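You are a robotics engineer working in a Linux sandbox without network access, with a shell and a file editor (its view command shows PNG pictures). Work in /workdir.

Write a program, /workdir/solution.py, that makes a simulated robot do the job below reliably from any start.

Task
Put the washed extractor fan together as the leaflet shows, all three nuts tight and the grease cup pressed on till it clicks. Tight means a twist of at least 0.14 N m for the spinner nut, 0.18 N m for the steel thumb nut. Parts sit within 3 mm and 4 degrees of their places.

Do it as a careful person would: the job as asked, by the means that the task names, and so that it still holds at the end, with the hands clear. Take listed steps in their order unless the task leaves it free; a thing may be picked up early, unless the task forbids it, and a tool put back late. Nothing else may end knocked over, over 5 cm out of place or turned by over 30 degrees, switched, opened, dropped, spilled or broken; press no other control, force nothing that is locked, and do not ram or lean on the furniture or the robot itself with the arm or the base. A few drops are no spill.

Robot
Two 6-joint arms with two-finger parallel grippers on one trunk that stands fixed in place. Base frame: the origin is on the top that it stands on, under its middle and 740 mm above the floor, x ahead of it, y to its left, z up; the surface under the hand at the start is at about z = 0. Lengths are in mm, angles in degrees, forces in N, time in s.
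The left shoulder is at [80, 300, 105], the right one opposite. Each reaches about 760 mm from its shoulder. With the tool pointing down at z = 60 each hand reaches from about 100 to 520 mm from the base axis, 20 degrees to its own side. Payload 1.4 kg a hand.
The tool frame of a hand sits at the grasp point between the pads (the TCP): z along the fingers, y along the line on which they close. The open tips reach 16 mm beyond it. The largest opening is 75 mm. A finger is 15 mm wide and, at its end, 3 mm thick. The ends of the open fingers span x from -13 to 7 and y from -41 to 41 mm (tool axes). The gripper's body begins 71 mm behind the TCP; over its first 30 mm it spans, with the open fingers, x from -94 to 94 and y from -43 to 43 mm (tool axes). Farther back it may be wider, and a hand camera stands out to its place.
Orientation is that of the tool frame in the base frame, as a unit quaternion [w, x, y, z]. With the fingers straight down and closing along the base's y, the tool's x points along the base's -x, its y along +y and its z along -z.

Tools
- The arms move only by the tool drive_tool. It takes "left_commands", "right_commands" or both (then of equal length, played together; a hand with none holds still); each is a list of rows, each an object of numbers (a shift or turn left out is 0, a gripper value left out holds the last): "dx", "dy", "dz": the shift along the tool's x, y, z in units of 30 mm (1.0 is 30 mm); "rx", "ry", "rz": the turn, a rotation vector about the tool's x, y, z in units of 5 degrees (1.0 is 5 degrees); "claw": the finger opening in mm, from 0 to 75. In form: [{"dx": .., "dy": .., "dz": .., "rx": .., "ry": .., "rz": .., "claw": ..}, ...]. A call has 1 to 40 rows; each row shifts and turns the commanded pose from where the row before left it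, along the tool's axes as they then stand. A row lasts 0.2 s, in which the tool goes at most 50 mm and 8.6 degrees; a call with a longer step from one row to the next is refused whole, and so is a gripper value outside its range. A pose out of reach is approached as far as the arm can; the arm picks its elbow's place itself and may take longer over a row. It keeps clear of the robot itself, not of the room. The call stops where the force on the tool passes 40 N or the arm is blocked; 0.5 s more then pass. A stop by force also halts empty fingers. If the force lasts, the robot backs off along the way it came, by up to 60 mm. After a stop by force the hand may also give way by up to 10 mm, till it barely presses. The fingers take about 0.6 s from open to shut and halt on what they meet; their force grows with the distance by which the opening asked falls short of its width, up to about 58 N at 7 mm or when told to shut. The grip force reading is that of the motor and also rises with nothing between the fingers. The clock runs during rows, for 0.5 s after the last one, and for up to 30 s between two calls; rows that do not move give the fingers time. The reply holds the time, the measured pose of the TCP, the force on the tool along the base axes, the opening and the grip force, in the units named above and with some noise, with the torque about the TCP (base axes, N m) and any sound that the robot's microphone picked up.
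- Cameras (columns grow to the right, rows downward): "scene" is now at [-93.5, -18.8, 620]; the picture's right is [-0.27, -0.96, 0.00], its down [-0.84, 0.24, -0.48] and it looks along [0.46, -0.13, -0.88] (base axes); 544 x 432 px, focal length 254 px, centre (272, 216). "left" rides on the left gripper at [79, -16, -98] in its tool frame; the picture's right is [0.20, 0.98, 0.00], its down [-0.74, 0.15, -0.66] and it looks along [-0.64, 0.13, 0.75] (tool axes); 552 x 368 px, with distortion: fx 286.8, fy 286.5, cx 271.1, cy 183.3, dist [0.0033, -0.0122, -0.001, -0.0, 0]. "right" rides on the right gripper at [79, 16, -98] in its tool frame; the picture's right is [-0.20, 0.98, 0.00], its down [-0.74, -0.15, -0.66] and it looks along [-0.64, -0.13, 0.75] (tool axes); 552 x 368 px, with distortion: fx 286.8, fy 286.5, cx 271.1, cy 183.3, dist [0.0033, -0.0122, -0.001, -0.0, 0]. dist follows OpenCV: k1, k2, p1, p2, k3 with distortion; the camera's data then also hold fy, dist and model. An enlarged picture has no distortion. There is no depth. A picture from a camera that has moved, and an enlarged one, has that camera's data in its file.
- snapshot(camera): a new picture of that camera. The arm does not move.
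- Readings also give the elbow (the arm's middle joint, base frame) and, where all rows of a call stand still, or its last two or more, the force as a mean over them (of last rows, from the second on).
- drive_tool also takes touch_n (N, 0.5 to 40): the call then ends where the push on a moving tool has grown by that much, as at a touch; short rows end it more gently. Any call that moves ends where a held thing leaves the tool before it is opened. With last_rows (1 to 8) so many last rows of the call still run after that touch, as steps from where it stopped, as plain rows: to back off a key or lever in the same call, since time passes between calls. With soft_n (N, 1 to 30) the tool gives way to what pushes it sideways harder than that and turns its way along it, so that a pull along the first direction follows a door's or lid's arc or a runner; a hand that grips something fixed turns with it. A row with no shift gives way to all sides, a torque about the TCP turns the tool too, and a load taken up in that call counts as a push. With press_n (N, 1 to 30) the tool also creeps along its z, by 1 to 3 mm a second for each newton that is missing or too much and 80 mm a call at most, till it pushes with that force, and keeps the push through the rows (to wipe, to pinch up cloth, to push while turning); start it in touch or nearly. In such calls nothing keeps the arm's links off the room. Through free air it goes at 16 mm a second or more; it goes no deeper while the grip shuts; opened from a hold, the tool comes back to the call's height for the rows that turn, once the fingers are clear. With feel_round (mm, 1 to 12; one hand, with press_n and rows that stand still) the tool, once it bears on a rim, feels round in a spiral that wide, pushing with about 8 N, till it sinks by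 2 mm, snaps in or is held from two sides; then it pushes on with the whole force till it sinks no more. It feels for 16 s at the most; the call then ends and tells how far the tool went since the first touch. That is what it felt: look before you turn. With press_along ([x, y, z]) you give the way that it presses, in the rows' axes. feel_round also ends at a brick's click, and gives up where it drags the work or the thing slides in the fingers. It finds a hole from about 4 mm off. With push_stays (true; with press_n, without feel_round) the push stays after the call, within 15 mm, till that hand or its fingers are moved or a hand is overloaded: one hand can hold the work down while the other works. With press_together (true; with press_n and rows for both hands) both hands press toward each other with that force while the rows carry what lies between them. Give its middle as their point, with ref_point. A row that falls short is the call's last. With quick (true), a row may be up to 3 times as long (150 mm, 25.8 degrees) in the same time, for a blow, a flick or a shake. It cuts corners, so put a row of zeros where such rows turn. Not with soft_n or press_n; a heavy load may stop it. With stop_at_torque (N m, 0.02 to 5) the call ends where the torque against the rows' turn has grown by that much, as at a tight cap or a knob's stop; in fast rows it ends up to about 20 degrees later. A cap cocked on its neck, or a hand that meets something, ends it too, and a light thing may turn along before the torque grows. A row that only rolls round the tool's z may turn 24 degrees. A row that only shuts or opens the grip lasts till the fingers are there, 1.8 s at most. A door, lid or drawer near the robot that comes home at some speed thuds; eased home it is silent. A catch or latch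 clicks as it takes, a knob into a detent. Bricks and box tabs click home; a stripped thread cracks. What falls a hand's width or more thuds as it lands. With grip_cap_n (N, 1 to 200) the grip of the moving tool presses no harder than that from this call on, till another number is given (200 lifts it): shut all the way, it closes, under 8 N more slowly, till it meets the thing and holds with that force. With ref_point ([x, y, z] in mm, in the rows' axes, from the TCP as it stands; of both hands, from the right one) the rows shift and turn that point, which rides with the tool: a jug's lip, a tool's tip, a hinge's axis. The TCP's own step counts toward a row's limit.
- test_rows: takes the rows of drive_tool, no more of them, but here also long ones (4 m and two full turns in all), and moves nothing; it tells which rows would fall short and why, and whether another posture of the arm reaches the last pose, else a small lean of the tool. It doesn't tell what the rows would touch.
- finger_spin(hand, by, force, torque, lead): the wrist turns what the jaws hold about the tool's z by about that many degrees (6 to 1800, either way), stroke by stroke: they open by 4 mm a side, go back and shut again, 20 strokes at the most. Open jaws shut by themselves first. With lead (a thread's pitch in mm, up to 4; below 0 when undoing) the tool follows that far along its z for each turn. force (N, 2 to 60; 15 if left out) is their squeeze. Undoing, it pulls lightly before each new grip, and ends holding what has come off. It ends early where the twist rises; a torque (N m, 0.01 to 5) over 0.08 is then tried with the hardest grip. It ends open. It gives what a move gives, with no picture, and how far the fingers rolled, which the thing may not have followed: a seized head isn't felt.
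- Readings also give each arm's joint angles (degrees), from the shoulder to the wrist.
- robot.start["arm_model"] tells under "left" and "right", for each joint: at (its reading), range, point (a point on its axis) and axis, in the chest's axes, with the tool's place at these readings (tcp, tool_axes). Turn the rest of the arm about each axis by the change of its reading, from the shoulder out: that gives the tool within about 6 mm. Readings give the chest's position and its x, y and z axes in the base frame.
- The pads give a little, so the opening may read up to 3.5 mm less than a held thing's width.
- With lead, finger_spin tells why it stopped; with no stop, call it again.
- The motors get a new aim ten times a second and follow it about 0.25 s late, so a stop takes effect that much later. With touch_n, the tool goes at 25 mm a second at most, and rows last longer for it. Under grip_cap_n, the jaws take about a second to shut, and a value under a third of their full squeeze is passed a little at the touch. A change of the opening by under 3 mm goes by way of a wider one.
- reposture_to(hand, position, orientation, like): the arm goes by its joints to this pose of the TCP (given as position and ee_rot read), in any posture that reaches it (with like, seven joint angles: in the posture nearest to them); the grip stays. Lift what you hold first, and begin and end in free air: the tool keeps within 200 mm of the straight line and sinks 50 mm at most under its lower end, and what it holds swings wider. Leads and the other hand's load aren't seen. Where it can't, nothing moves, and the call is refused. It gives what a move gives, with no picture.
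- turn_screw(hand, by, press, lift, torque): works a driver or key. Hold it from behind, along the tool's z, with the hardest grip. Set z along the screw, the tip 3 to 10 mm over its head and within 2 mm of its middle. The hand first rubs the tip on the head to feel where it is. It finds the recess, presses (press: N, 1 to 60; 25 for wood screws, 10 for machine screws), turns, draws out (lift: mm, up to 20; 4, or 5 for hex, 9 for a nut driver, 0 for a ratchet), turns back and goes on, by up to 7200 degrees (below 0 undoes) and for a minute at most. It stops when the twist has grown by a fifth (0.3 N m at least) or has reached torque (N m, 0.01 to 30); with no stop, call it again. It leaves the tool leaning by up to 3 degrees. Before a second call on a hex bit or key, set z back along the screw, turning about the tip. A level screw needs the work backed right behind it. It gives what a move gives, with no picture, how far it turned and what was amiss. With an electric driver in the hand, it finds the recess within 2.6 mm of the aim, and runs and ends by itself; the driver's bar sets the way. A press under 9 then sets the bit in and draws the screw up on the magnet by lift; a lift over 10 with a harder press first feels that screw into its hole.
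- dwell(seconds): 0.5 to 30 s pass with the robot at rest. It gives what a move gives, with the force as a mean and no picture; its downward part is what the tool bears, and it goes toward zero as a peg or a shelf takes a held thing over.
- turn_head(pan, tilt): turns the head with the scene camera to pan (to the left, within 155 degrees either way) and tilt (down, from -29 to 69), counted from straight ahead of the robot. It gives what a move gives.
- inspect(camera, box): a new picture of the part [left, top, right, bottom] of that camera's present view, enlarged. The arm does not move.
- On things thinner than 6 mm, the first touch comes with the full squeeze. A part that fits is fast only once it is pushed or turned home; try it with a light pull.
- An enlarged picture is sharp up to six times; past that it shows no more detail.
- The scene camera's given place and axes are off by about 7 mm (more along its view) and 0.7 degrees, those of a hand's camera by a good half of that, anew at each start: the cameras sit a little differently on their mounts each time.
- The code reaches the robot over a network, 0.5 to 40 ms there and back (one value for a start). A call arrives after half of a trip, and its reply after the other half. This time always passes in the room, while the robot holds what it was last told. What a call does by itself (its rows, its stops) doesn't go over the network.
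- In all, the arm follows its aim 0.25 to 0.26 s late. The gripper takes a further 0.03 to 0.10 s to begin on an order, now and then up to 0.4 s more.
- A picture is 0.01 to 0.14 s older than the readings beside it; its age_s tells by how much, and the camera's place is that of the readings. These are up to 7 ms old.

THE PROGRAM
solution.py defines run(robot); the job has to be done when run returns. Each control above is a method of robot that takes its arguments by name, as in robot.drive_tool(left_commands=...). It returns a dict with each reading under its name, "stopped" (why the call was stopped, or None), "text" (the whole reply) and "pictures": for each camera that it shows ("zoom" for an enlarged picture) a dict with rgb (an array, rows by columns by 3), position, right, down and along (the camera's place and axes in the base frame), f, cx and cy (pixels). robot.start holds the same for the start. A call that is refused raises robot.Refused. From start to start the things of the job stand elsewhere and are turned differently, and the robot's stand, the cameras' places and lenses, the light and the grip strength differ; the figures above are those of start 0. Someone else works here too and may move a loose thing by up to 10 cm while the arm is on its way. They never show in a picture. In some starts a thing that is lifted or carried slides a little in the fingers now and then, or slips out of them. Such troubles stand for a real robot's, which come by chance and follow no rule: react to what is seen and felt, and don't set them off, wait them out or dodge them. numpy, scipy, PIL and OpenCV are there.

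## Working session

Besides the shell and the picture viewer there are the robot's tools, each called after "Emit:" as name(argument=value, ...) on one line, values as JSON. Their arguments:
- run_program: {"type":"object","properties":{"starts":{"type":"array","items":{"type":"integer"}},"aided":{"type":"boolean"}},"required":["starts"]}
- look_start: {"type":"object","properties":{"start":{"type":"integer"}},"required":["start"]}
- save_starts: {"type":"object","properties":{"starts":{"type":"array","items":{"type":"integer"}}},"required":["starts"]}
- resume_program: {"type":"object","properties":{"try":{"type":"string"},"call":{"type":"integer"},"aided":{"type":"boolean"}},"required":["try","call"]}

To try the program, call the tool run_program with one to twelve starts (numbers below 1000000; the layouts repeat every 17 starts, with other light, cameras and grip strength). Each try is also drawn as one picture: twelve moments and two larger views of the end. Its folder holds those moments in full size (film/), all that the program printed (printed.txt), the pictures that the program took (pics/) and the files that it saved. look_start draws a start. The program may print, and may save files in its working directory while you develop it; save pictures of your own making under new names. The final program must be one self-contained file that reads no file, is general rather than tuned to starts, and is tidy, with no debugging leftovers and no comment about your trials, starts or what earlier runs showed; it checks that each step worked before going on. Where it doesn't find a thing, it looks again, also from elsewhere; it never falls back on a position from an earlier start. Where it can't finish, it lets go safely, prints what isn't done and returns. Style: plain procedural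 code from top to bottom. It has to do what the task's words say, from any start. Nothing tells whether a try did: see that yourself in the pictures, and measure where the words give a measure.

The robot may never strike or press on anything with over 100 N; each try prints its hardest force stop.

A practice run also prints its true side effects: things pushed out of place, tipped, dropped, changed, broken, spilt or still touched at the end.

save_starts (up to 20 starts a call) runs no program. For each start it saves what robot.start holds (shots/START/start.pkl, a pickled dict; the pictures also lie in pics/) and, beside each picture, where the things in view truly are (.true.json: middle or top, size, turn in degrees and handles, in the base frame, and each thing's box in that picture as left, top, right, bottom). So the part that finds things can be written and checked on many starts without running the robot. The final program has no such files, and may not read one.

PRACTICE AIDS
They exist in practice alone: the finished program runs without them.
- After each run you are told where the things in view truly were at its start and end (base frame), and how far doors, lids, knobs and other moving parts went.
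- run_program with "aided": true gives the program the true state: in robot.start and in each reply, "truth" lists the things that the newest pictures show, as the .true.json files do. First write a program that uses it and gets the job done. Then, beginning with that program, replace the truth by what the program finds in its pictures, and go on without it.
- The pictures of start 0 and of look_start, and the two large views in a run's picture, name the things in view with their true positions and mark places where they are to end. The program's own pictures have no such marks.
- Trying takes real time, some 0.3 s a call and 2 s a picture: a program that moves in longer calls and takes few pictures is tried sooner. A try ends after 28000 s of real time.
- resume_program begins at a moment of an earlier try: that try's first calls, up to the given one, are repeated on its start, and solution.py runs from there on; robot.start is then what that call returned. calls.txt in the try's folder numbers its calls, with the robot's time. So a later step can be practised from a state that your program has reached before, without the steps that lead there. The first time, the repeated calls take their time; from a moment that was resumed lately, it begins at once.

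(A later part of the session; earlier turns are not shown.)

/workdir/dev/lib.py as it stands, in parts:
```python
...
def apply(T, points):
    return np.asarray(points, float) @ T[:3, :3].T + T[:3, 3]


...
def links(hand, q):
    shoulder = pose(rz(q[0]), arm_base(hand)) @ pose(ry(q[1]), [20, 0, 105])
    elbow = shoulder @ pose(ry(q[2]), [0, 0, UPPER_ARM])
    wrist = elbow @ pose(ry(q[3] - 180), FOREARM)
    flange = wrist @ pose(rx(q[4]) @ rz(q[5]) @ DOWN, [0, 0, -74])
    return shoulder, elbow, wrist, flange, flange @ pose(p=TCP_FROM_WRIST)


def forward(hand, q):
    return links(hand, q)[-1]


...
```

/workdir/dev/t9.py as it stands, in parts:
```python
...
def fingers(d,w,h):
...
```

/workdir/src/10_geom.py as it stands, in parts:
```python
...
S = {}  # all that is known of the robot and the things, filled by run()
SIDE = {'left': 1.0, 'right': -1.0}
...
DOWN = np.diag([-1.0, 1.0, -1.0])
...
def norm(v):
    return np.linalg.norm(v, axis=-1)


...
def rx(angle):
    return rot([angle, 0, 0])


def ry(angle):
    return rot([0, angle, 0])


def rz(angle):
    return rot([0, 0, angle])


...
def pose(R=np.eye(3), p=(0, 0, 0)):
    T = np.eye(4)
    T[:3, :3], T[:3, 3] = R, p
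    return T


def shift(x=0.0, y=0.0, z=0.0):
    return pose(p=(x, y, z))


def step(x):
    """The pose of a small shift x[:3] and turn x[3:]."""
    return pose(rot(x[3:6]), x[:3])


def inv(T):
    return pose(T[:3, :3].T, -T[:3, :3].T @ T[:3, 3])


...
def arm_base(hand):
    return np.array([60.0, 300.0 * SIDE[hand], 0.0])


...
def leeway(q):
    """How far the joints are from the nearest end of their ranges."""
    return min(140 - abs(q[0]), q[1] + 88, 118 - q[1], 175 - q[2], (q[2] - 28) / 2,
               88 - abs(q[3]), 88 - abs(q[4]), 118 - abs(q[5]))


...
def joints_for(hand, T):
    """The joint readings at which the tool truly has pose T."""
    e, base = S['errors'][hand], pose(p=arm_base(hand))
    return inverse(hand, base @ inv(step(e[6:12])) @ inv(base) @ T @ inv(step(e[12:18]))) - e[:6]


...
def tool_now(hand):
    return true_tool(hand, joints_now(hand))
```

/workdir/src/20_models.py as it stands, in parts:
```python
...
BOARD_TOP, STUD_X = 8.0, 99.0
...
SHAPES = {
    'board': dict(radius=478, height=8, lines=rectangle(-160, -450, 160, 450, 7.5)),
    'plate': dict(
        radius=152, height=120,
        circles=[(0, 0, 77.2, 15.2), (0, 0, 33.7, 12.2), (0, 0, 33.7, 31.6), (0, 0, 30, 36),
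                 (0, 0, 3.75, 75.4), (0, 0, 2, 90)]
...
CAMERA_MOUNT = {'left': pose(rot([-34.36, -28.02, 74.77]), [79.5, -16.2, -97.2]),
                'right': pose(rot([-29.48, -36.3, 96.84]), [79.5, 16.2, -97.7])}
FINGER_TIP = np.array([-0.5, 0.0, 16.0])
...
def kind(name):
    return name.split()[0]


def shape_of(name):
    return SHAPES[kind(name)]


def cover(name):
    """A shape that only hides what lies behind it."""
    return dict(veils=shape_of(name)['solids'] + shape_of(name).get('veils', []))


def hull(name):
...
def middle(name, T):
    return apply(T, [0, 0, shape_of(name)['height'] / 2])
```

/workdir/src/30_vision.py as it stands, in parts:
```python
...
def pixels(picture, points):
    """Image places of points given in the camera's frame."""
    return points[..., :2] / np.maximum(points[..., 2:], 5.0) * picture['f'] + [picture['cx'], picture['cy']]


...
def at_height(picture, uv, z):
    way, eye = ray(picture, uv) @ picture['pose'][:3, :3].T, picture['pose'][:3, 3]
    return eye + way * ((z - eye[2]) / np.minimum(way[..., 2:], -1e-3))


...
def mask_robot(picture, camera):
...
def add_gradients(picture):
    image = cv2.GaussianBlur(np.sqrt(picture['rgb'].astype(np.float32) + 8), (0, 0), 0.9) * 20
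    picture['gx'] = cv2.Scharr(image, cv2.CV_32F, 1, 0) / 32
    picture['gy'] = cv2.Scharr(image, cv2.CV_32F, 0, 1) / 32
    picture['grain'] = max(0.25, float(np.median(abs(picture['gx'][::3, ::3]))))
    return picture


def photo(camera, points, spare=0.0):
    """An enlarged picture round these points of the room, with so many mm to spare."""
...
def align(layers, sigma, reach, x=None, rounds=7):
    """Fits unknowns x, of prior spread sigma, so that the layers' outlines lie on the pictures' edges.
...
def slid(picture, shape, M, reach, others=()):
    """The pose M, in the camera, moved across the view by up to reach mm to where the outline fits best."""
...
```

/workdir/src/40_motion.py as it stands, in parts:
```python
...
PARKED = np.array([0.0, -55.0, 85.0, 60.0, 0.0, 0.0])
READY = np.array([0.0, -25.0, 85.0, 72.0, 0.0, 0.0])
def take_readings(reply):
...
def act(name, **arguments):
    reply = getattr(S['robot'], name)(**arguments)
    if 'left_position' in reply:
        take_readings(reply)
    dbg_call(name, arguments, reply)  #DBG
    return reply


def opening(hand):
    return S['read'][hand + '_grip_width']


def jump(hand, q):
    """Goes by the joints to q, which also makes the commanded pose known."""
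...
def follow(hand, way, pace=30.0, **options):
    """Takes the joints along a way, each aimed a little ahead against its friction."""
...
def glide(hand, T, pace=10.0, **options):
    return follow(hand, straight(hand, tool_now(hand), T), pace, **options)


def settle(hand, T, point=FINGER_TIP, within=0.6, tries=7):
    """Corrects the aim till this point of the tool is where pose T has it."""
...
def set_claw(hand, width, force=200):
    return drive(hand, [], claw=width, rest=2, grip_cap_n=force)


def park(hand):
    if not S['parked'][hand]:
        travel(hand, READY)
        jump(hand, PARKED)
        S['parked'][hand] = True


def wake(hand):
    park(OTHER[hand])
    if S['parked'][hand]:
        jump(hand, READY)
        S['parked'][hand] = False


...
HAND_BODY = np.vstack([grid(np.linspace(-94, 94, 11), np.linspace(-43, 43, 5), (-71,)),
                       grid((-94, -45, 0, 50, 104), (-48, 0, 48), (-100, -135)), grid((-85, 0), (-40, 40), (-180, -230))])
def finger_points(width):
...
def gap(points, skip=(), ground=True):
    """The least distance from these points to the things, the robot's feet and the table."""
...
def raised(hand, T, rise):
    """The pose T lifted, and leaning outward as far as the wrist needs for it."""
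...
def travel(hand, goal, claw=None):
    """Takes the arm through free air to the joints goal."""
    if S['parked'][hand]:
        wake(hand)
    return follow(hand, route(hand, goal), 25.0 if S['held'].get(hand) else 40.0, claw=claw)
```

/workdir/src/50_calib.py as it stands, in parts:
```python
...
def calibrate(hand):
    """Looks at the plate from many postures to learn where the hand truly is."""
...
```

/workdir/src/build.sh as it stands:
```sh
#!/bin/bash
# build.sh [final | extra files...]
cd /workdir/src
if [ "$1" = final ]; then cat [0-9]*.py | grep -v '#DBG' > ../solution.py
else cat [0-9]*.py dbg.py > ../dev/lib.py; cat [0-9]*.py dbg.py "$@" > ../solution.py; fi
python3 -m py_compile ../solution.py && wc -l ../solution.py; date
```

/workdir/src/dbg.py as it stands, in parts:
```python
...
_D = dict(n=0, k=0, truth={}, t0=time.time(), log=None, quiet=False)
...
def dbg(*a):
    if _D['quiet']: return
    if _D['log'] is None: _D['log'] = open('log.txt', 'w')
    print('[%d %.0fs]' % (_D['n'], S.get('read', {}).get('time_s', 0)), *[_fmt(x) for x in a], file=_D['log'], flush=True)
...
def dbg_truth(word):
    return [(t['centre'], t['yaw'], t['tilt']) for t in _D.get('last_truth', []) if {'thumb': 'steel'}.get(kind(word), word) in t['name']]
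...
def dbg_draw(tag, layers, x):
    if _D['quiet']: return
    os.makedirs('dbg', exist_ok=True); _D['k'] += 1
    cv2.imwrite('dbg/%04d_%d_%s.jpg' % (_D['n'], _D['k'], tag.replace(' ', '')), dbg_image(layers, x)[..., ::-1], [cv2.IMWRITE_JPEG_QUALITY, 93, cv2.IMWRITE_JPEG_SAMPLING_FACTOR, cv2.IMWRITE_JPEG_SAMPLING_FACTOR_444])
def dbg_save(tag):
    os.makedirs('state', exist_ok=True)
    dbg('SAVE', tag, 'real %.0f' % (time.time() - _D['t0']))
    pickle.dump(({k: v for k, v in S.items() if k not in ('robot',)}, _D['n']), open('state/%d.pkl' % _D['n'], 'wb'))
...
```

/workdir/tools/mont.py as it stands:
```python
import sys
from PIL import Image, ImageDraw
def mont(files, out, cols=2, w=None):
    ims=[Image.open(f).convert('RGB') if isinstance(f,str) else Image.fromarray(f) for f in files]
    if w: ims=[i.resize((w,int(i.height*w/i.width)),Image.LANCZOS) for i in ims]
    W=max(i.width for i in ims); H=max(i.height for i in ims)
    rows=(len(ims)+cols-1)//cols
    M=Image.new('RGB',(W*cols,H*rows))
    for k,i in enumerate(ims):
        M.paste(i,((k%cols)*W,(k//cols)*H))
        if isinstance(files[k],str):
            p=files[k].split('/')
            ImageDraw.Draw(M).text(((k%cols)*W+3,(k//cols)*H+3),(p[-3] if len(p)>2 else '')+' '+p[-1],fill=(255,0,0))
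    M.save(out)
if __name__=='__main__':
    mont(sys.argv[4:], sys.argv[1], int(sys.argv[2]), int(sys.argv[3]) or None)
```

```bash
cd /workdir && cat src/50_calib.py src/dbg.py src/x_survey.py
```

```text
# ---------------------------------------------------------------- calibration

ERROR_SPREAD = np.array([1, 0.7, 0.7, 3, 2, 2, 12, 4, 6, 0.8, 0.8, 0.01, 0.6, 0.6, 5, 0.25, 0.25, 0.25])


def in_view(hand, T, point):
    x, y, z = apply(inv(T @ S['mount'][hand]), point)
    return z > 50 and abs(x / z) < 0.45 and -0.45 < y / z < 0.05


def calibration_postures(hand, count):
    """Postures, as unlike each other as may be, from which the hand's camera sees the plate."""
    target = apply(S['at']['plate'], [0, 0, 40])
    chance, points, found = np.random.default_rng(0), carried_points(hand, 75), []
    for _ in range(6000):
        swivel = heading(target - arm_base(hand)) + chance.uniform(-50, 50)
        place = arm_base(hand) + rz(swivel) @ [chance.uniform(170, 430), 0, chance.uniform(150, 240)]
        T = pose(rz(swivel) @ ry(-chance.uniform(0, 28)) @ rx(chance.uniform(-15, 15)) @ rz(chance.uniform(-100, 100)) @ DOWN, place)
        over_board = abs(apply(inv(S['board']), place)[1]) < 450 and place[0] > 130
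        if over_board and in_view(hand, T, target) and leeway(inverse(hand, T)) > 3 and gap(apply(T, points)) > 40:
            found.append(inverse(hand, T))
            if len(found) == 80:
                break
    if len(found) < 4:
        raise RuntimeError('the %s hand finds no view of the plate' % hand)
    unlike = lambda a, b: norm((a - b) / [15, 12, 15, 10, 10, 45])
    chosen = [found[0]]
    while len(chosen) < min(count, len(found)):
        chosen.append(max(found, key=lambda q: min(unlike(q, c) for c in chosen)))
    return sorted(chosen, key=lambda q: q[5])


def fit_mount(hand, pictures):
    """Finds how the camera sits on the hand from the fingers' outline."""
    M = inv(CAMERA_MOUNT[hand])
    guesses = []
    for depth in range(-12, 13, 3):
        score = sum(slide(p, finger_shape(hand, p['opening']), shift(z=depth) @ M, 55) for p in pictures)
        guesses.append((score.max(), [*(best_shift(score) * (118 + depth) / pictures[0]['f']), depth, 0, 0, 0]))
    layers = [(p, finger_shape(hand, p['opening']), lambda x: step(x) @ M) for p in pictures]
    x, marks = align(layers, [5, 5, 5, 0.35, 0.35, 0.35], 1.2, max(guesses)[1], rounds=9)
    dbg('mount', hand, x, marks); dbg_draw('mount', layers, x)  #DBG
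    if np.mean([on_edge for on_edge, _ in marks]) < 0.5:
        raise RuntimeError('the %s fingers are not seen' % hand)
    S['mount'][hand] = inv(step(x) @ M)


def fit_arm(hand, sights):
    """Finds the arm's errors from sights: (joints, true pose of the tool, the point that was looked at)."""
    def misses(errors):
        rows = []
        for q, T, point in sights:
            E = true_tool(hand, q, errors) @ inv(T)
            rows += [(apply(E, point) - point) / 0.6, turn_of(E) / 0.14]
        return np.concatenate(rows + [errors / ERROR_SPREAD])

    errors = S['errors'][hand].copy()
    for turn in range(5):
        miss = misses(errors)
        J = np.stack([(misses(errors + 0.01 * e) - miss) * 100 for e in np.eye(len(errors))], 1)
        off = norm(miss[:-len(errors)].reshape(-1, 6)) / np.sqrt(6)
        weight = np.r_[np.repeat(1 / np.sqrt(1 + (off / 2) ** 2 * (turn > 0)), 6), np.ones(len(errors))]
        errors -= np.linalg.lstsq(J * weight[:, None], miss * weight, rcond=None)[0]
    dbg('arm', hand, errors, off)  #DBG
    S['errors'][hand] = errors
    return off


def calibrate(hand):
    """Looks at the plate from many postures to learn where the hand truly is."""
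    if hand in S['calibrated']:
        return
    wake(hand)
    plate, views, finger_views = S['at']['plate'], [], []
    for k, q in enumerate(calibration_postures(hand, 10)):
        if not travel(hand, q, claw=(75, 24, 75, 48)[k % 4]):
            continue
        act('dwell', seconds=0.5)
        views.append((joints_now(hand), photo(hand, apply(plate, hull('plate')), 25)))
        if k < 6:
            picture = photo(hand, apply(tool_now(hand), grid((6,), (-50, 50), (20, -30))), 6)
            finger_views.append(dict(picture, opening=opening(hand), mask=np.zeros_like(picture['mask'])))
    if len(finger_views) < 2:
        raise RuntimeError('the %s arm does not get to its postures' % hand)
    fit_mount(hand, finger_views)
    sights, centre = [], np.array([0, 0, 60.0])
    for q, picture in views:
        M = inv(picture['pose']) @ plate
        M = pose(swing(apply(M, centre), apply(slid(picture, SHAPES['plate'], M, 45), centre))) @ M
        layers = [(picture, SHAPES['plate'], lambda x: M @ step(x))]
        x, marks = align(layers, [20, 20, 20, 5, 5, 5], 5, rounds=10)
        dbg('  sight', q, x, marks)  #DBG
        if marks[0][0] > 0.55:
            sights.append((q, plate @ inv(M @ step(x)) @ inv(S['mount'][hand]), apply(plate, [0, 0, 40])))
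    if len(sights) < 4 or np.median(fit_arm(hand, sights)) > 2.5:
        S['errors'][hand] = np.zeros(18)
        raise RuntimeError('the %s arm could not be calibrated' % hand)
    S['calibrated'].add(hand)


import pickle, time, os
np.set_printoptions(precision=2, suppress=True, linewidth=220)
_D = dict(n=0, k=0, truth={}, t0=time.time(), log=None, quiet=False)
def _fmt(a):
    if isinstance(a, (float, np.floating)): return '%.2f' % a
    if isinstance(a, (list, tuple)): return '(' + ' '.join(_fmt(b) for b in a) + ')'
    if isinstance(a, np.ndarray) and a.shape == (4, 4): return 'P%s z%s h%.1f' % (a[:3, 3], a[:3, 2].round(3).tolist(), heading(a[:3, 0]))
    return str(a)
def dbg(*a):
    if _D['quiet']: return
    if _D['log'] is None: _D['log'] = open('log.txt', 'w')
    print('[%d %.0fs]' % (_D['n'], S.get('read', {}).get('time_s', 0)), *[_fmt(x) for x in a], file=_D['log'], flush=True)
def dbg_call(name, arguments, reply):
    _D['n'] += 1
    if reply.get('truth'): _D['last_truth'] = reply['truth']
    known = ('time_s', 'left_', 'right_', 'chest', 'head pan', 'left joints', 'right joints')
    extra = [l for l in reply['text'].split('\n') if not l.startswith(known)]
    if name not in ('inspect', 'snapshot') and (extra or reply['stopped']) and not (name == 'test_rows' and 'short' not in reply['text']):
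        dbg('   !', name, reply['stopped'], extra)
def dbg_truth(word):
    return [(t['centre'], t['yaw'], t['tilt']) for t in _D.get('last_truth', []) if {'thumb': 'steel'}.get(kind(word), word) in t['name']]
def dbg_image(layers, x):
    ims = []
    poses = [l[2](x) for l in layers]
    for p in {id(l[0]): l[0] for l in layers}.values():
        im = p['rgb'].copy(); im[p['mask']] = im[p['mask']] * 0.7 + np.array([60, 0, 0])
        for i, (pic, shape, place) in enumerate(layers):
            if pic is not p or ('circles' not in shape and 'lines' not in shape): continue
            others = [(o[1], N) for j, (o, N) in enumerate(zip(layers, poses)) if j != i and o[0] is p]
            for u, v in np.rint(visible(p, shape, poses[i], others)[1]).astype(int):
                im[v, u] = (0, 255, 0) if shape is not SHAPES['plate'] else (255, 0, 255)
        ims.append(im)
    H = max(i.shape[0] for i in ims)
    return np.hstack([np.pad(i, ((0, H - i.shape[0]), (0, 0), (0, 0))) for i in ims[:3]])
def dbg_draw(tag, layers, x):
    if _D['quiet']: return
    os.makedirs('dbg', exist_ok=True); _D['k'] += 1
    cv2.imwrite('dbg/%04d_%d_%s.jpg' % (_D['n'], _D['k'], tag.replace(' ', '')), dbg_image(layers, x)[..., ::-1], [cv2.IMWRITE_JPEG_QUALITY, 93, cv2.IMWRITE_JPEG_SAMPLING_FACTOR, cv2.IMWRITE_JPEG_SAMPLING_FACTOR_444])
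def dbg_save(tag):
    os.makedirs('state', exist_ok=True)
    dbg('SAVE', tag, 'real %.0f' % (time.time() - _D['t0']))
    pickle.dump(({k: v for k, v in S.items() if k not in ('robot',)}, _D['n']), open('state/%d.pkl' % _D['n'], 'wb'))
def dbg_load(robot, path):
    s, n = pickle.load(open(path, 'rb')); S.update(s); S['robot'] = robot; _D['n'] = n
    take_readings(robot.start)


def begin(robot):
    S.update(robot=robot, start=robot.start, q={}, play={}, aim={h: None for h in SIDE}, sag={h: np.zeros(6) for h in SIDE},
             errors={h: np.zeros(18) for h in SIDE}, mount=dict(CAMERA_MOUNT), parked={h: False for h in SIDE}, at={}, held={}, grip={}, calibrated=set())
    take_readings(robot.start)
    for h in SIDE:
        follow(h, [joints_for(h, raised(h, tool_now(h), r)) for r in (20, 50, 90, 130)])
        jump(h, READY); jump(h, PARKED); S['parked'][h] = True
        dbg(h, S['q'][h])
def run(robot):
    begin(robot)
    act('turn_head', pan=0, tilt=60)
    out = dict(truth=robot.start['truth'], read=S['read'], q=S['q'])
    r = act('snapshot', camera='scene'); out['full'] = r['pictures']['scene']; out['truth2'] = r['truth']
    out['tiles'] = [act('inspect', camera='scene', box=[l, t, l + 144, t + 114])['pictures']['zoom'] for t in (50, 155, 260) for l in (0, 133, 267, 400)]
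    pickle.dump(out, open('survey.pkl', 'wb'))
```

View /workdir/start0/pics/000_scene.png

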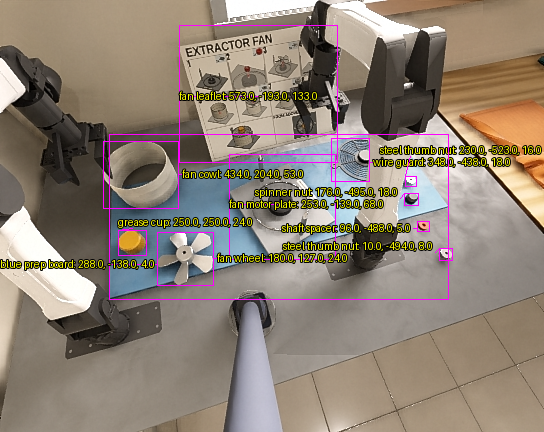

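```bash
cd /workdir/dev && cat > t11.py <<'E'
from lib import *
for q in ([0,-25,85,72,0,0],[0,-25,70,45,0,0],[0,-40,95,50,0,0],[0,-45,105,60,0,0],[0,-55,120,50,0,0],[0,-55,85,60,0,0],[0,-35,85,50,0,0]):
    L=links('left',np.array(q,float))
    print(q,[l[:3,3].round() for l in L])
E
python3 t11.py; ls ../runs/008_start9 ../runs/008_start9/film; cat ../runs/008_start9/log.txt
```

```text
[0, -25, 85, 72, 0, 0] [array([ 80., 300., 105.]), array([-32., 300., 344.]), array([151., 300., 519.]), array([206., 300., 469.]), array([300., 300., 325.])]
[0, -25, 70, 45, 0, 0] [array([ 80., 300., 105.]), array([-32., 300., 344.]), array([ 99., 300., 560.]), array([173., 300., 560.]), array([340., 300., 516.])]
[0, -40, 95, 50, 0, 0] [array([ 80., 300., 105.]), array([-90., 300., 307.]), array([ 77., 300., 497.]), array([148., 300., 478.]), array([297., 300., 392.])]
[0, -45, 105, 60, 0, 0] [array([ 80., 300., 105.]), array([-107.,  300.,  292.]), array([ 76., 300., 466.]), array([140., 300., 429.]), array([262., 300., 308.])]
[0, -55, 120, 50, 0, 0] [array([ 80., 300., 105.]), array([-136.,  300.,  256.]), array([ 60., 300., 414.]), array([127., 300., 383.]), array([260., 300., 273.])]
[0, -55, 85, 60, 0, 0] [array([ 80., 300., 105.]), array([-136.,  300.,  256.]), array([-66., 300., 499.]), array([  8., 300., 499.]), array([175., 300., 455.])]
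[0, -35, 85, 50, 0, 0] [array([ 80., 300., 105.]), array([-71., 300., 321.]), array([ 78., 300., 525.]), array([151., 300., 512.]), array([307., 300., 440.])]
../runs/008_start9:
calls.txt
film
film.png
pics
printed.txt
solution.py

../runs/008_start9/film:
00_0s.png
01_0s.png
02_0s.png
03_0s.png
04_0s.png
05_0s.png
06_4s.png
07_4s.png
08_4s.png
09_4s.png
10_4s.png
11_4s.pngcat: ../runs/008_start9/log.txt: No such file or directory
```

```bash
cd /workdir/src && sed -i 's/^PARKED = .*/PARKED = np.array([0.0, -40.0, 95.0, 50.0, 0.0, 0.0])/' 40_motion.py && cat > x_survey.py <<'E'


def begin(robot):
    S.update(robot=robot, start=robot.start, q={}, play={}, aim={h: None for h in SIDE}, sag={h: np.zeros(6) for h in SIDE},
             errors={h: np.zeros(18) for h in SIDE}, mount=dict(CAMERA_MOUNT), parked={h: False for h in SIDE}, at={}, held={}, grip={}, calibrated=set())
    take_readings(robot.start)
    for h in SIDE:
        follow(h, [joints_for(h, raised(h, tool_now(h), r)) for r in (20, 50, 90, 130)] + [READY, PARKED], 40)
        S['parked'][h] = True
        dbg(h, S['q'][h])
def run(robot):
    begin(robot)
    act('turn_head', pan=0, tilt=60)
    out = dict(truth=robot.start['truth'], read=S['read'], q=S['q'])
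    r = act('snapshot', camera='scene'); out['full'] = r['pictures']['scene']; out['truth2'] = r['truth']
    out['tiles'] = [act('inspect', camera='scene', box=[l, t, l + 144, t + 114])['pictures']['zoom'] for t in (50, 155, 260) for l in (0, 133, 267, 400)]
    pickle.dump(out, open('survey.pkl', 'wb'))
E
./build.sh x_survey.py
```

```text
917 ../solution.py
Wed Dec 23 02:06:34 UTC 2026
```

Emit:
run_program(starts=[9,14], aided=true)

```text
start 9: the program ran to its end; ended at 10 s after 18 calls; force stops 0; side effects: none; picture: runs/009_start9/film.png
truly, at the start (base frame, mm): fan motor plate middle [386.0, 228.0, 68.0], turned -174.0 degrees; shaft spacer middle [129.0, 71.0, 5.0], turned 117.0 degrees; fan wheel middle [171.0, 452.0, 23.0], turned 171.0 degrees; fan cowl middle [502.0, 593.0, 51.0], turned -127.0 degrees; wire guard middle [418.0, -131.0, 18.0], turned -16.0 degrees; spinner nut middle [144.0, 186.0, 10.0], turned -15.0 degrees; steel thumb nut middle [223.0, -46.0, 16.0], turned -32.0 degrees; steel thumb nut middle [217.0, -121.0, 16.0], turned -46.0 degrees; grease cup middle [467.0, 425.0, 24.0], turned 13.0 degrees; blue prep board middle [338.0, 212.0, 4.0], turned -90.0 degrees; fan leaflet middle [630.0, 236.0, 133.0], turned -89.0 degrees; orange t-shirt middle [284.0, -642.0, 10.0], its own corners (two of the hem, then the upper outer ends) [[492.0, -809.0, 2.0], [489.0, -501.0, 14.0], [261.0, -527.0, 12.0], [259.0, -774.0, 4.0]], the middle of its top edge [83.0, -627.0, 13.0], 63% lying open
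truly, at the end (base frame, mm): fan motor plate middle [386.0, 228.0, 68.0], turned -174.0 degrees; shaft spacer middle [129.0, 71.0, 5.0], turned 117.0 degrees; fan wheel middle [171.0, 452.0, 23.0], turned 171.0 degrees; fan cowl middle [502.0, 593.0, 51.0], turned -127.0 degrees; wire guard middle [418.0, -131.0, 18.0], turned -16.0 degrees; spinner nut middle [144.0, 186.0, 10.0], turned -15.0 degrees; steel thumb nut middle [223.0, -46.0, 16.0], turned -32.0 degrees; steel thumb nut middle [217.0, -121.0, 16.0], turned -46.0 degrees; grease cup middle [467.0, 425.0, 24.0], turned 13.0 degrees; blue prep board middle [338.0, 212.0, 4.0], turned -90.0 degrees

start 14: the program ran to its end; ended at 11 s after 18 calls; force stops 0; side effects: none; picture: runs/009_start14/film.png
truly, at the start (base frame, mm): fan motor plate middle [300.0, -198.0, 68.0], turned 159.0 degrees; shaft spacer middle [120.0, -532.0, 5.0], turned -36.0 degrees; fan wheel middle [188.0, 68.0, 24.0], turned 63.0 degrees; fan cowl middle [488.0, 188.0, 52.0], turned -110.0 degrees; wire guard middle [400.0, -593.0, 18.0], turned -97.0 degrees; spinner nut middle [261.0, -518.0, 18.0], turned 4.0 degrees; steel thumb nut middle [494.0, -426.0, 16.0], turned 57.0 degrees; steel thumb nut middle [142.0, -451.0, 8.0], turned 17.0 degrees; grease cup middle [481.0, 38.0, 24.0], turned 92.0 degrees; blue prep board middle [338.0, -188.0, 4.0], turned -90.0 degrees
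truly, at the end (base frame, mm): fan motor plate middle [300.0, -198.0, 68.0], turned 159.0 degrees; shaft spacer middle [120.0, -532.0, 5.0], turned -36.0 degrees; fan wheel middle [188.0, 68.0, 24.0], turned 63.0 degrees; fan cowl middle [488.0, 188.0, 52.0], turned -110.0 degrees; wire guard middle [400.0, -593.0, 18.0], turned -97.0 degrees; spinner nut middle [261.0, -518.0, 18.0], turned 4.0 degrees; steel thumb nut middle [494.0, -426.0, 16.0], turned 57.0 degrees; steel thumb nut middle [142.0, -451.0, 8.0], turned 17.0 degrees; grease cup middle [481.0, 38.0, 24.0], turned 92.0 degrees; blue prep board middle [338.0, -188.0, 4.0], turned -90.0 degrees
```

```bash
cd /workdir/dev && cat > t12.py <<'E'
import sys; sys.path.insert(0,'../tools')
from lib import *
from mont import mont
ims=[]
for s in (9,14):
    d=pickle.load(open('../runs/009_start%d/survey.pkl'%s,'rb'))
    ims.append(d['full']['rgb'])
    print({k:v for k,v in d['tiles'][0].items() if k!='rgb'}, d['q'])
mont(ims,'/tmp/a.png',2,800)
E
python3 t12.py
```

```text
{'position': array([-89.4,  -0.1, 621.4]), 'right': array([-0., -1.,  0.]), 'down': array([-0.87,  0.  , -0.5 ]), 'along': array([ 0.5 , -0.  , -0.87]), 'f': 820.5, 'cx': 1027.6, 'cy': 627.8, 'age_s': 0.13} {'left': array([  0.13, -40.51,  95.08,  50.69,   0.52,  -0.21]), 'right': array([  0.3 , -40.2 ,  94.82,  50.42,  -0.9 ,   0.  ])}
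{'position': array([-89.1,  -0.1, 621.7]), 'right': array([-0., -1.,  0.]), 'down': array([-0.87,  0.  , -0.5 ]), 'along': array([ 0.5 , -0.  , -0.87]), 'f': 991.7, 'cx': 1027.6, 'cy': 627.8, 'age_s': 0.048} {'left': array([  0.49, -40.19,  95.2 ,  50.59,  -0.01,  -0.3 ]), 'right': array([  0.12, -40.28,  94.68,  50.87,   0.31,  -0.2 ])}
```

View /tmp/a.png

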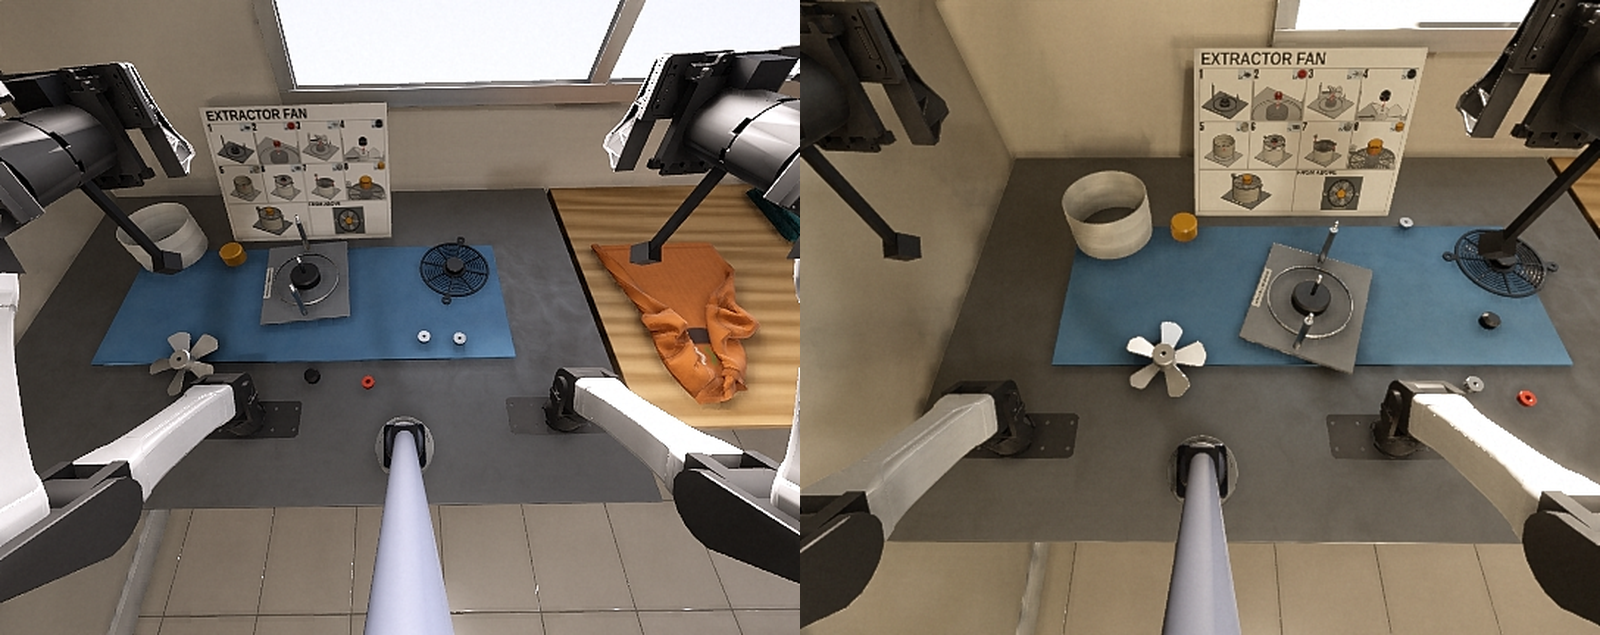

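```bash
cd /workdir/dev && cat > t13.py <<'E'
import sys; sys.path.insert(0,'../tools')
from lib import *
d=pickle.load(open('../runs/009_start9/survey.pkl','rb'))
for t in d['truth'][:11]: print(t)
for r in (100,-100):
    T=forward('left',np.array([0,-40,95,50,0,r],float)); print(r, apply(T,[79,0,-98]), T[:3,3])
print(d['read']['text'])
E
python3 t13.py; cat ../runs/009_start9/log.txt; cat ../runs/009_start9/calls.txt | cut -c1-200 | head
```

```text
{'name': 'fan motor plate', 'centre': [386.0, 228.0, 68.0], 'size': [230.0, 200.0, 120.0], 'yaw': -174.0, 'tilt': 0, 'foot_top_z': [8.0, 128.0]}
{'name': 'shaft spacer', 'centre': [129.0, 71.0, 5.0], 'size': [24.0, 23.0, 10.0], 'yaw': 117.0, 'tilt': 0, 'foot_top_z': [0.0, 10.0]}
{'name': 'fan wheel', 'centre': [171.0, 452.0, 23.0], 'size': [133.0, 136.0, 32.0], 'yaw': 171.0, 'tilt': 9, 'foot_top_z': [-5.0, 51.0]}
{'name': 'fan cowl', 'centre': [502.0, 593.0, 51.0], 'size': [165.0, 165.0, 90.0], 'yaw': -127.0, 'tilt': 4, 'foot_top_z': [-3.0, 105.0]}
{'name': 'wire guard', 'centre': [418.0, -131.0, 18.0], 'size': [220.0, 170.0, 20.0], 'yaw': -16.0, 'tilt': 0, 'foot_top_z': [8.0, 28.0]}
{'name': 'spinner nut', 'centre': [144.0, 186.0, 10.0], 'size': [30.0, 29.0, 20.0], 'yaw': -15.0, 'tilt': 0, 'foot_top_z': [0.0, 20.0]}
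{'name': 'steel thumb nut', 'centre': [223.0, -46.0, 16.0], 'size': [26.0, 25.0, 16.0], 'yaw': -32.0, 'tilt': 0, 'foot_top_z': [8.0, 24.0]}
{'name': 'steel thumb nut', 'centre': [217.0, -121.0, 16.0], 'size': [26.0, 25.0, 16.0], 'yaw': -46.0, 'tilt': 0, 'foot_top_z': [8.0, 24.0]}
{'name': 'grease cup', 'centre': [467.0, 425.0, 24.0], 'size': [54.0, 54.0, 32.0], 'yaw': 13.0, 'tilt': 0, 'foot_top_z': [8.0, 40.0]}
{'name': 'blue prep board', 'centre': [338.0, 212.0, 4.0], 'size': [900.0, 320.0, 8.0], 'yaw': -90.0, 'tilt': 0, 'foot_top_z': [0.0, 8.0]}
{'name': 'fan leaflet', 'centre': [630.0, 236.0, 133.0], 'size': [420.0, 193.0, 265.0], 'yaw': -89.0, 'tilt': 0, 'foot_top_z': [0.0, 265.0]}
100 [219.56 178.87 480.71] [310.67 256.67 442.1 ]
-100 [219.56 421.13 480.71] [310.67 343.33 442.1 ]
time_s: 9.5
left_position: [293.6, 302.3, 391.0]
left_ee_rot: [0.607, -0.002, 0.795, 0.005]
left_wrist_force: [0.4, 0.4, 0.5]
left_wrist_torque: [-0.02, 0.03, 0.0]
left_grip_width: 75.0
left_grasp_force: 0.0
left_joint angles: [-0.1, -40.5, 0.0, 95.1, 50.7, 90.5, -0.2]
left_elbow: [-91.0, 300.1, 306.1]
right_position: [295.2, -301.4, 392.5]
right_ee_rot: [0.608, 0.003, 0.794, -0.005]
right_wrist_force: [0.1, -0.5, 0.9]
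right_wrist_torque: [0.02, -0.01, 0.0]
right_grip_width: 75.0
right_grasp_force: 0.0
right_joint angles: [0.3, -40.2, 0.0, 94.8, 50.4, 90.9, 0.0]
right_elbow: [-90.1, -300.9, 307.0]
chest position: [0.1, 0.0, 105.0]
chest axes: [[1.0, 0.0, 0.0], [0.0, 1.0, 0.0], [0.0, 0.0, 1.0]]
head pan, tilt: [-0.1, 60.1]
[2 4s] left [  0.49 -40.42  95.01  50.72  -0.01  -0.1 ]
[4 8s] right [  0.32 -40.12  94.81  50.42  -0.99  -0.  ]
1 0.8 s reposture_to
2 4.1 s drive_tool
3 4.8 s reposture_to
4 8.2 s drive_tool
5 9.5 s turn_head
6 9.5 s snapshot
7 9.6 s inspect
8 9.6 s inspect
9 9.6 s inspect
10 9.6 s inspect
```

```bash
cd /workdir/src && python3 - <<'E'
s=open('40_motion.py').read()
s=s.replace("PARKED = np.array([0.0, -40.0, 95.0, 50.0, 0.0, 0.0])","PARKED = {hand: np.array([0.0, -40.0, 95.0, 50.0, 0.0, -100.0 * side]) for hand, side in SIDE.items()}")
s=s.replace("""        travel(hand, READY)
        jump(hand, PARKED)
""","""        travel(hand, READY)
        follow(hand, [PARKED[hand]], 40)
""")
s=s.replace("""    if S['parked'][hand]:
        jump(hand, READY)
""","""    if S['parked'][hand]:
        follow(hand, [READY], 40)
""")
open('40_motion.py','w').write(s)
E
cat > 60_survey.py <<'E'
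# ---------------------------------------------------------------- finding things with the scene camera

def panorama():
    """The scene camera's view of the table, pieced together from enlarged pictures."""
    height, width = S['start']['pictures']['scene']['rgb'].shape[:2]
    tiles = [[act('inspect', camera='scene', box=[i * width // 4, j * height // 4, (i + 1) * width // 4, (j + 1) * height // 4])
              ['pictures']['zoom'] for i in range(4)] for j in range(3)]
    first = tiles[0][0]
    S.setdefault('scene', pose(Rotation.from_matrix(np.stack([first[k] for k in ('right', 'down', 'along')], 1)).as_matrix(),
                               first['position']))
    picture = dict(first, rgb=np.vstack([np.hstack([tile['rgb'] for tile in row]) for row in tiles]), pose=S['scene'], camera='scene')
    picture['mask'] = mask_robot(picture, 'scene')
    dbg_panorama(picture)  #DBG
    return add_gradients(picture)


def seen_at(picture, T):
    return lambda x, M=inv(picture['pose']) @ T: M


def scenery(picture, skip):
    """Layers for the things that may stand in the way of the view."""
    return [(picture, cover(name), seen_at(picture, T)) for name, T in S['at'].items() if name not in (*skip, 'leaflet')]


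def level(picture):
    """Corrects the scene camera's pose so that the board lies flat on the table, and places the plate on it."""
    board, plate, eye = S['board'], S['at']['plate'], picture['pose']
    close = photo('scene', apply(plate, hull('plate')), 15)
    layers = [(picture, SHAPES['board'], lambda x: inv(eye @ step(x[:6])) @ board @ step(x[6:12]))]
    layers += [(p, SHAPES['plate'], lambda x: inv(eye @ step(x[:6])) @ plate @ step(x[12:18])) for p in (picture, close)]
    layers += scenery(picture, ['plate'])
    x, marks = align(layers, [6, 6, 10, 0.7, 0.7, 0.7, 15, 15, 0.01, 0.01, 0.01, 2, 15, 15, 0.5, 1, 1, 3], 10, rounds=12)
    dbg('level', x, marks[:3]); dbg_draw('level', layers[2:3], x)  #DBG
    if min(marks[0][0], marks[2][0]) < 0.45:
        raise RuntimeError('the plate is not found')
    S['scene'] = picture['pose'] = eye @ step(x[:6])
    S['board'], S['at']['plate'] = board @ step(x[6:12]), plate @ step(x[12:18])


E
cat >> dbg.py <<'E'
def dbg_panorama(picture):
    if _D.get('pano'): return
    _D['pano'] = 1
    p = dict(picture); p['rgb'] = cv2.imencode('.png', p['rgb'])[1]; p['mask'] = cv2.imencode('.png', p['mask'].astype(np.uint8))[1]
    pickle.dump((p, S['start'].get('truth'), _D.get('last_truth')), open('pano.pkl', 'wb'))
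E
cat > 70_handle.py <<'E'
# ---------------------------------------------------------------- picking up and putting down

# how high the fingertips are on a part, and how wide it is there
GRASPS = {'spacer': (2.0, 24), 'wheel': (21.0, 40), 'spinner': (3.0, 29.4), 'cowl': (68.0, 2),
          'guard': (7.0, 40.7), 'thumb': (3.5, 25.4), 'cup': (14.0, 54)}
SEATS = {'spacer': shift(z=36), 'wheel': shift(z=46), 'spinner': shift(z=78), 'cowl': shift(z=12), 'guard': shift(z=102),
         'thumb 1': shift(STUD_X, 0, 107), 'thumb 2': shift(-STUD_X, 0, 107), 'cup': shift(z=107)}
# how far over its seat a part first meets what it goes on
ENTRY = {'spacer': 54, 'wheel': 44, 'spinner': 12, 'cowl': 60, 'guard': 18, 'thumb': 13, 'cup': 15}


def grasp_of(name, lean, side=1):
    """The pose of a part in the frame of the tool that holds it, leaning by so much."""
    height = GRASPS[kind(name)][0] + 6.3 * abs(np.sin(np.radians(lean)))
    return shift(*FINGER_TIP) @ inv(pose(ry(-lean) @ DOWN, [0, side * 80 * (name == 'cowl'), height]))


def wide_for(name, spare):
    return min(75.0, GRASPS[kind(name)][1] + 2 * spare)


def ease(hand, T, name, spare, rise):
    """How well the hand can be at pose T, and so far above it; below zero it cannot."""
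    qs = [joints_for(hand, shift(z=z) @ T) for z in (0, rise)]
    reach = min(leeway(q) for q in qs)
    if reach < 2:
        return reach - 100
    points = np.vstack([HAND_BODY, finger_points(wide_for(name, spare))])
    room = min(gap(apply(shift(z=8) @ T, points), skip=[name], ground=False) - 3, gap(apply(T, HAND_BODY)) - 8)
    if room < 0:
        return room
    return 1 + min(reach, 10) / 10 + min(room, 10) / 8 - abs(qs[0][5]) / 250 - abs(qs[0][4]) / 200


def best_turn(hand, name, place, grip, turns, spare, rise):
    """Of the tool poses that hold a part at place, turned about its axis, the easiest, and how easy it is."""
    tools = [place @ pose(rz(turn)) @ inv(grip) for turn in turns]
    return max(((ease(hand, T, name, spare, rise), T) for T in tools), key=lambda option: option[0])


def seat_turns(name):
    return (0, 180) if name == 'guard' else range(0, 360, 10)


def plan_grasp(hand, name, leans):
    """The tool pose in which to take a part so that the hand can also put it in its place, or None."""
    best, seat = (0, None), S['at']['plate'] @ SEATS[name]
    for rank, lean in enumerate(leans):
        for side, spin in itertools.product((1, -1) if name == 'cowl' else (1,), range(0, 180, 10) if name == 'guard' else (0,)):
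            grip = grasp_of(name, lean, side) @ pose(rz(spin))
            putting, _ = best_turn(hand, name, seat, grip, seat_turns(name), 5, ENTRY[kind(name)] + 12)
            if putting > 0:
                taking, T = best_turn(hand, name, S['at'][name], grip, seat_turns(name), 10, 25)
                best = max(best, (min(taking, putting) * 0.9 ** rank, T), key=lambda option: option[0])
    return best[1]


def sight(hand, name, reach):
    """Finds a resting part anew with the hand's camera; False if it is not where it was."""
    T, shape = S['at'][name], shape_of(name)
    picture = photo(hand, apply(T, hull(name)), reach + 6)
    others = scenery(picture, [name])
    M = slid(picture, shape, inv(picture['pose']) @ T, reach, [(o[1], o[2](None)) for o in others])
    centre = middle(name, T)
    T = shift(*(at_height(picture, pixels(picture, middle(name, M)), centre[2]) - centre)) @ T
    layers = [(picture, shape, lambda x: inv(picture['pose']) @ T @ step(x))] + others
    x, marks = align(layers, [5, 5, 1.5, 3, 3, 4], 2.5, rounds=9)
    dbg('sight', name, T @ step(x), x, marks[0], dbg_truth(name)); dbg_draw('sight' + name, layers, x)  #DBG
    if marks[0][0] < 0.5:
        return False
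    S['at'][name] = T @ step(x)
    return True


def pick(hand, name, tool):
    """Takes hold of a part with the tool at about this pose, and lifts it."""
    grip, width = inv(tool) @ S['at'][name], wide_for(name, 10)
    depth = shape_of(name)['height'] - GRASPS[kind(name)][0]
    over = lambda rise: raised(hand, S['at'][name] @ inv(grip), rise)
    travel(hand, joints_for(hand, over(depth + 40)), claw=75)
    if not sight(hand, name, 20):
        return False
    glide(hand, over(depth + 8), claw=width)
    settle(hand, over(depth + 6), within=2)
    if not sight(hand, name, 6):
        return False
    glide(hand, over(3), 6)
    settle(hand, over(0), within=0.9)
    dbg('grasp', name, apply(inv(over(0)) @ tool_now(hand), FINGER_TIP) - FINGER_TIP, S['read'][hand + '_wrist_force'])  #DBG
    set_claw(hand, 0)
    dbg('shut', opening(hand), S['read'][hand + '_grasp_force'], dbg_truth(name))  #DBG
    held = inv(tool_now(hand)) @ S['at'][name]
    S['grip'][hand] = pose(grip[:3, :3], [held[0, 3], grip[1, 3], held[2, 3]])
    lifted = over(25)
    S['held'][hand] = name
    del S['at'][name]
    glide(hand, lifted, 6)
    return True


def check_hold(hand, reach=3):
    """Measures how the part sits in the fingers."""
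    name, grip = S['held'][hand], S['grip'][hand]
    picture = photo(hand, apply(tool_now(hand) @ grip, hull(name)), 8)
    pad = shift(z=10)
    layers = [(picture, shape_of(name), lambda x: inv(S['mount'][hand]) @ pad @ step(x) @ inv(pad) @ grip)]
    x, marks = align(layers, [1.5, 0.5, 1, 1.5, 3, 2], reach, rounds=9)
    dbg('hold', name, x, marks); dbg_draw('hold' + name, layers, x)  #DBG
    if marks[0][0] < 0.4:
        return False
    S['grip'][hand] = pad @ step(x) @ inv(pad) @ grip
    return True


def measure_offer(hand):
    """Measures where the held part truly is over the plate; gives the correction to the tool's pose."""
    name, grip, plate, tool, pad = S['held'][hand], S['grip'][hand], S['at']['plate'], tool_now(hand), shift(z=10)
    part = apply(tool @ grip, hull(name))
    goal = apply(plate @ SEATS[name] @ shift(z=max(0, ENTRY[kind(name)] - 15)), hull(name))
    pictures = [photo(hand, np.vstack([part, goal]), 12), photo(hand, apply(plate, hull('plate')), 10), photo('scene', np.vstack([part, goal]), 20)]
    tool_at, grip_at = lambda x: tool @ step(x[:6]), lambda x: pad @ step(x[6:12]) @ inv(pad) @ grip
    layers = []
    for p in pictures:
        eye = (lambda x: inv(S['scene'])) if p['camera'] == 'scene' else (lambda x: inv(tool_at(x) @ S['mount'][hand]))
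        layers.append((p, shape_of(name), lambda x, eye=eye: eye(x) @ tool_at(x) @ grip_at(x)))
        for other in ['plate'] + S['fitted']:
            shape = {k: v for k, v in shape_of(other).items() if (other, k) != ('wheel', 'lines')}
            layers.append((p, shape, lambda x, eye=eye, T=inv(plate) @ S['at'][other]: eye(x) @ plate @ step(x[12:18]) @ T))
    x, marks = align(layers, [1.5, 1.5, 1.5, 0.3, 0.3, 0.3, 1.5, 0.5, 1, 1.5, 3, 2, 2, 2, 0.2, 0.1, 0.1, 1], 3, rounds=9)
    dbg('offer', name, x, [m for m in marks]); dbg_draw('offer' + name, layers, x)  #DBG
    S['grip'][hand] = grip_at(x)
    for other in S['fitted'] + ['plate']:
        S['at'][other] = plate @ step(x[12:18]) @ inv(plate) @ S['at'][other]
    return tool_at(x) @ inv(tool)


E
cat > x_common.py <<'E'


def begin(robot):
    S.update(robot=robot, start=robot.start, q={}, play={}, aim={h: None for h in SIDE}, sag={h: np.zeros(6) for h in SIDE},
             errors={h: np.zeros(18) for h in SIDE}, mount=dict(CAMERA_MOUNT), parked={h: False for h in SIDE}, at={}, held={}, grip={}, calibrated=set(), fitted=[])
    take_readings(robot.start)
    for h in SIDE:
        follow(h, [joints_for(h, raised(h, tool_now(h), r)) for r in (20, 50, 90, 130)] + [READY, PARKED[h]], 40)
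        S['parked'][h] = True
    act('turn_head', pan=0, tilt=60)
def cheat():
    truth = act('snapshot', camera='scene')['truth']
    n = 0
    for t in truth:
        for key, word in dict(plate='plate', spacer='spacer', wheel='wheel', cowl='cowl', guard='guard', spinner='spinner', thumb='steel', cup='cup', board='board', leaflet='leaflet').items():
            if word in t['name']:
                c = np.array(t['centre'])
                if key == 'leaflet':
                    S['at'][key] = pose(rz(t['yaw']), [c[0], c[1], 0]) @ shift(y=-96) @ pose(rx(62)); continue
                T = pose(rz(t['yaw'] + 90 * (key == 'board')), c - [0, 0, SHAPES[key]['height'] / 2])
                if key == 'thumb': n += 1; key += ' %d' % n
                if key == 'board': S['board'] = T
                else: S['at'][key] = T
def state(hand, E=np.eye(4)):
    name = S['held'].get(hand)
    r = S['read']
    rel = inv(S['at']['plate'] @ SEATS[name]) @ E @ tool_now(hand) @ S['grip'][hand] if name else tool_now(hand)
    dbg('   at', rel, 'F', np.array(r[hand + '_wrist_force']), 'M', np.array(r[hand + '_wrist_torque']), 'w', opening(hand), 'lag', (S['aim'][hand] - S['q'][hand]) if S['aim'][hand] is not None else None)
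def offer(hand):
    name = S['held'][hand]; entry = ENTRY[kind(name)]
    _, T = best_turn(hand, name, S['at']['plate'] @ SEATS[name], S['grip'][hand], seat_turns(name), 5, entry + 12)
    seat = inv(S['at']['plate']) @ T @ S['grip'][hand]
    E = np.eye(4)
    over = lambda rise: inv(E) @ S['at']['plate'] @ shift(z=rise) @ seat @ inv(S['grip'][hand])
    travel(hand, joints_for(hand, raised(hand, over(0), entry + 22)))
    for rise in (10, 4):
        glide(hand, over(entry + rise + 1), 6); state(hand, E)
        settle(hand, over(entry + rise), S['grip'][hand][:3, 3]); state(hand, E)
        E = measure_offer(hand); state(hand, E)
        dbg('truth', dbg_truth(name), dbg_truth('plate'))
    S['E'], S['seat'] = E, seat
    return over, E
def slip_on(hand):
    name = S['held'][hand]; entry = ENTRY[kind(name)]
    over, E = offer(hand)
    settle(hand, over(entry + 1.5), S['grip'][hand][:3, 3], 0.4); state(hand, E)
    for rise in (entry - 4, entry - 10, entry / 2, 4, 0.5):
        glide(hand, over(rise), 3); state(hand, E)
    set_claw(hand, wide_for(name, 5))
    S['held'][hand] = None; S['at'][name] = S['at']['plate'] @ S['seat']; S['fitted'].append(name)
    glide(hand, raised(hand, tool_now(hand), 40), 6)
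    act('snapshot', camera='scene'); dbg('truth', dbg_truth(name), dbg_truth('plate'))
E
cat > x_t1.py <<'E'
def run(robot):
    begin(robot); cheat()
    level(panorama())
    dbg(S['at']['plate'], S['board'])
    hand = min(SIDE, key=lambda h: norm(S['at']['plate'][:3, 3] - arm_base(h)))
    calibrate(hand)
    dbg_save('calibrated')
    for name in ('spacer', 'wheel'):
        T = plan_grasp(hand, name, (10, 5, 15, 0, 20, 25, 30))
        dbg('plan', T, joints_for(hand, T))
        pick(hand, name, T); check_hold(hand)
        dbg_save('picked')
        slip_on(hand)
        dbg_save('put')
E
./build.sh x_common.py x_t1.py
```

```text
1147 ../solution.py
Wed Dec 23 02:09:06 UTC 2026
```

Emit:
run_program(starts=[0], aided=true)

```text
start 0: the program crashed; ended at 14 s after 18 calls; force stops 0; side effects: none; picture: runs/010_start0/film.png
truly, at the start (base frame, mm): fan motor plate middle [253.0, -139.0, 68.0], turned 16.0 degrees; shaft spacer middle [96.0, -488.0, 5.0], turned 136.0 degrees; fan wheel middle [180.0, 127.0, 24.0], turned 88.0 degrees; fan cowl middle [434.0, 204.0, 53.0], turned -112.0 degrees; wire guard middle [348.0, -438.0, 18.0], turned -90.0 degrees; spinner nut middle [176.0, -495.0, 18.0], turned 157.0 degrees; steel thumb nut middle [10.0, -494.0, 8.0], turned 10.0 degrees; steel thumb nut middle [230.0, -523.0, 16.0], turned 17.0 degrees; grease cup middle [250.0, 250.0, 24.0], turned -53.0 degrees; fan leaflet middle [573.0, -193.0, 133.0], turned -88.0 degrees; blue prep board middle [288.0, -138.0, 4.0], turned -90.0 degrees
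truly, at the end (base frame, mm): fan motor plate middle [253.0, -139.0, 68.0], turned 16.0 degrees; shaft spacer middle [96.0, -488.0, 5.0], turned 136.0 degrees; fan wheel middle [180.0, 127.0, 24.0], turned 88.0 degrees; fan cowl middle [434.0, 204.0, 53.0], turned -112.0 degrees; wire guard middle [348.0, -438.0, 18.0], turned -90.0 degrees; spinner nut middle [176.0, -495.0, 18.0], turned 157.0 degrees; steel thumb nut middle [230.0, -523.0, 16.0], turned 17.0 degrees; grease cup middle [250.0, 250.0, 24.0], turned -53.0 degrees
Traceback (most recent call last):
  File "solution.py", line 1136, in run
    level(panorama())
    ~~~~~^^^^^^^^^^^^
  File "solution.py", line 881, in level
    board, plate, eye = S['board'], S['at']['plate'], picture['pose']
                        ~^^^^^^^^^
KeyError: 'board'
```

```bash
cd /workdir/src && python3 - <<'E'
s=open('x_common.py').read()
s=s.replace("""    truth = act('snapshot', camera='scene')['truth']
""","""    truth = list(S['start']['truth'])
    truth += [t for t in act('snapshot', camera='scene')['truth'] if all(norm(np.subtract(t['centre'], u['centre'])) > 5 for u in truth)]
""")
open('x_common.py','w').write(s)
E
./build.sh x_common.py x_t1.py
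```

```text
1148 ../solution.py
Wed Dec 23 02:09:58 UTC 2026
```

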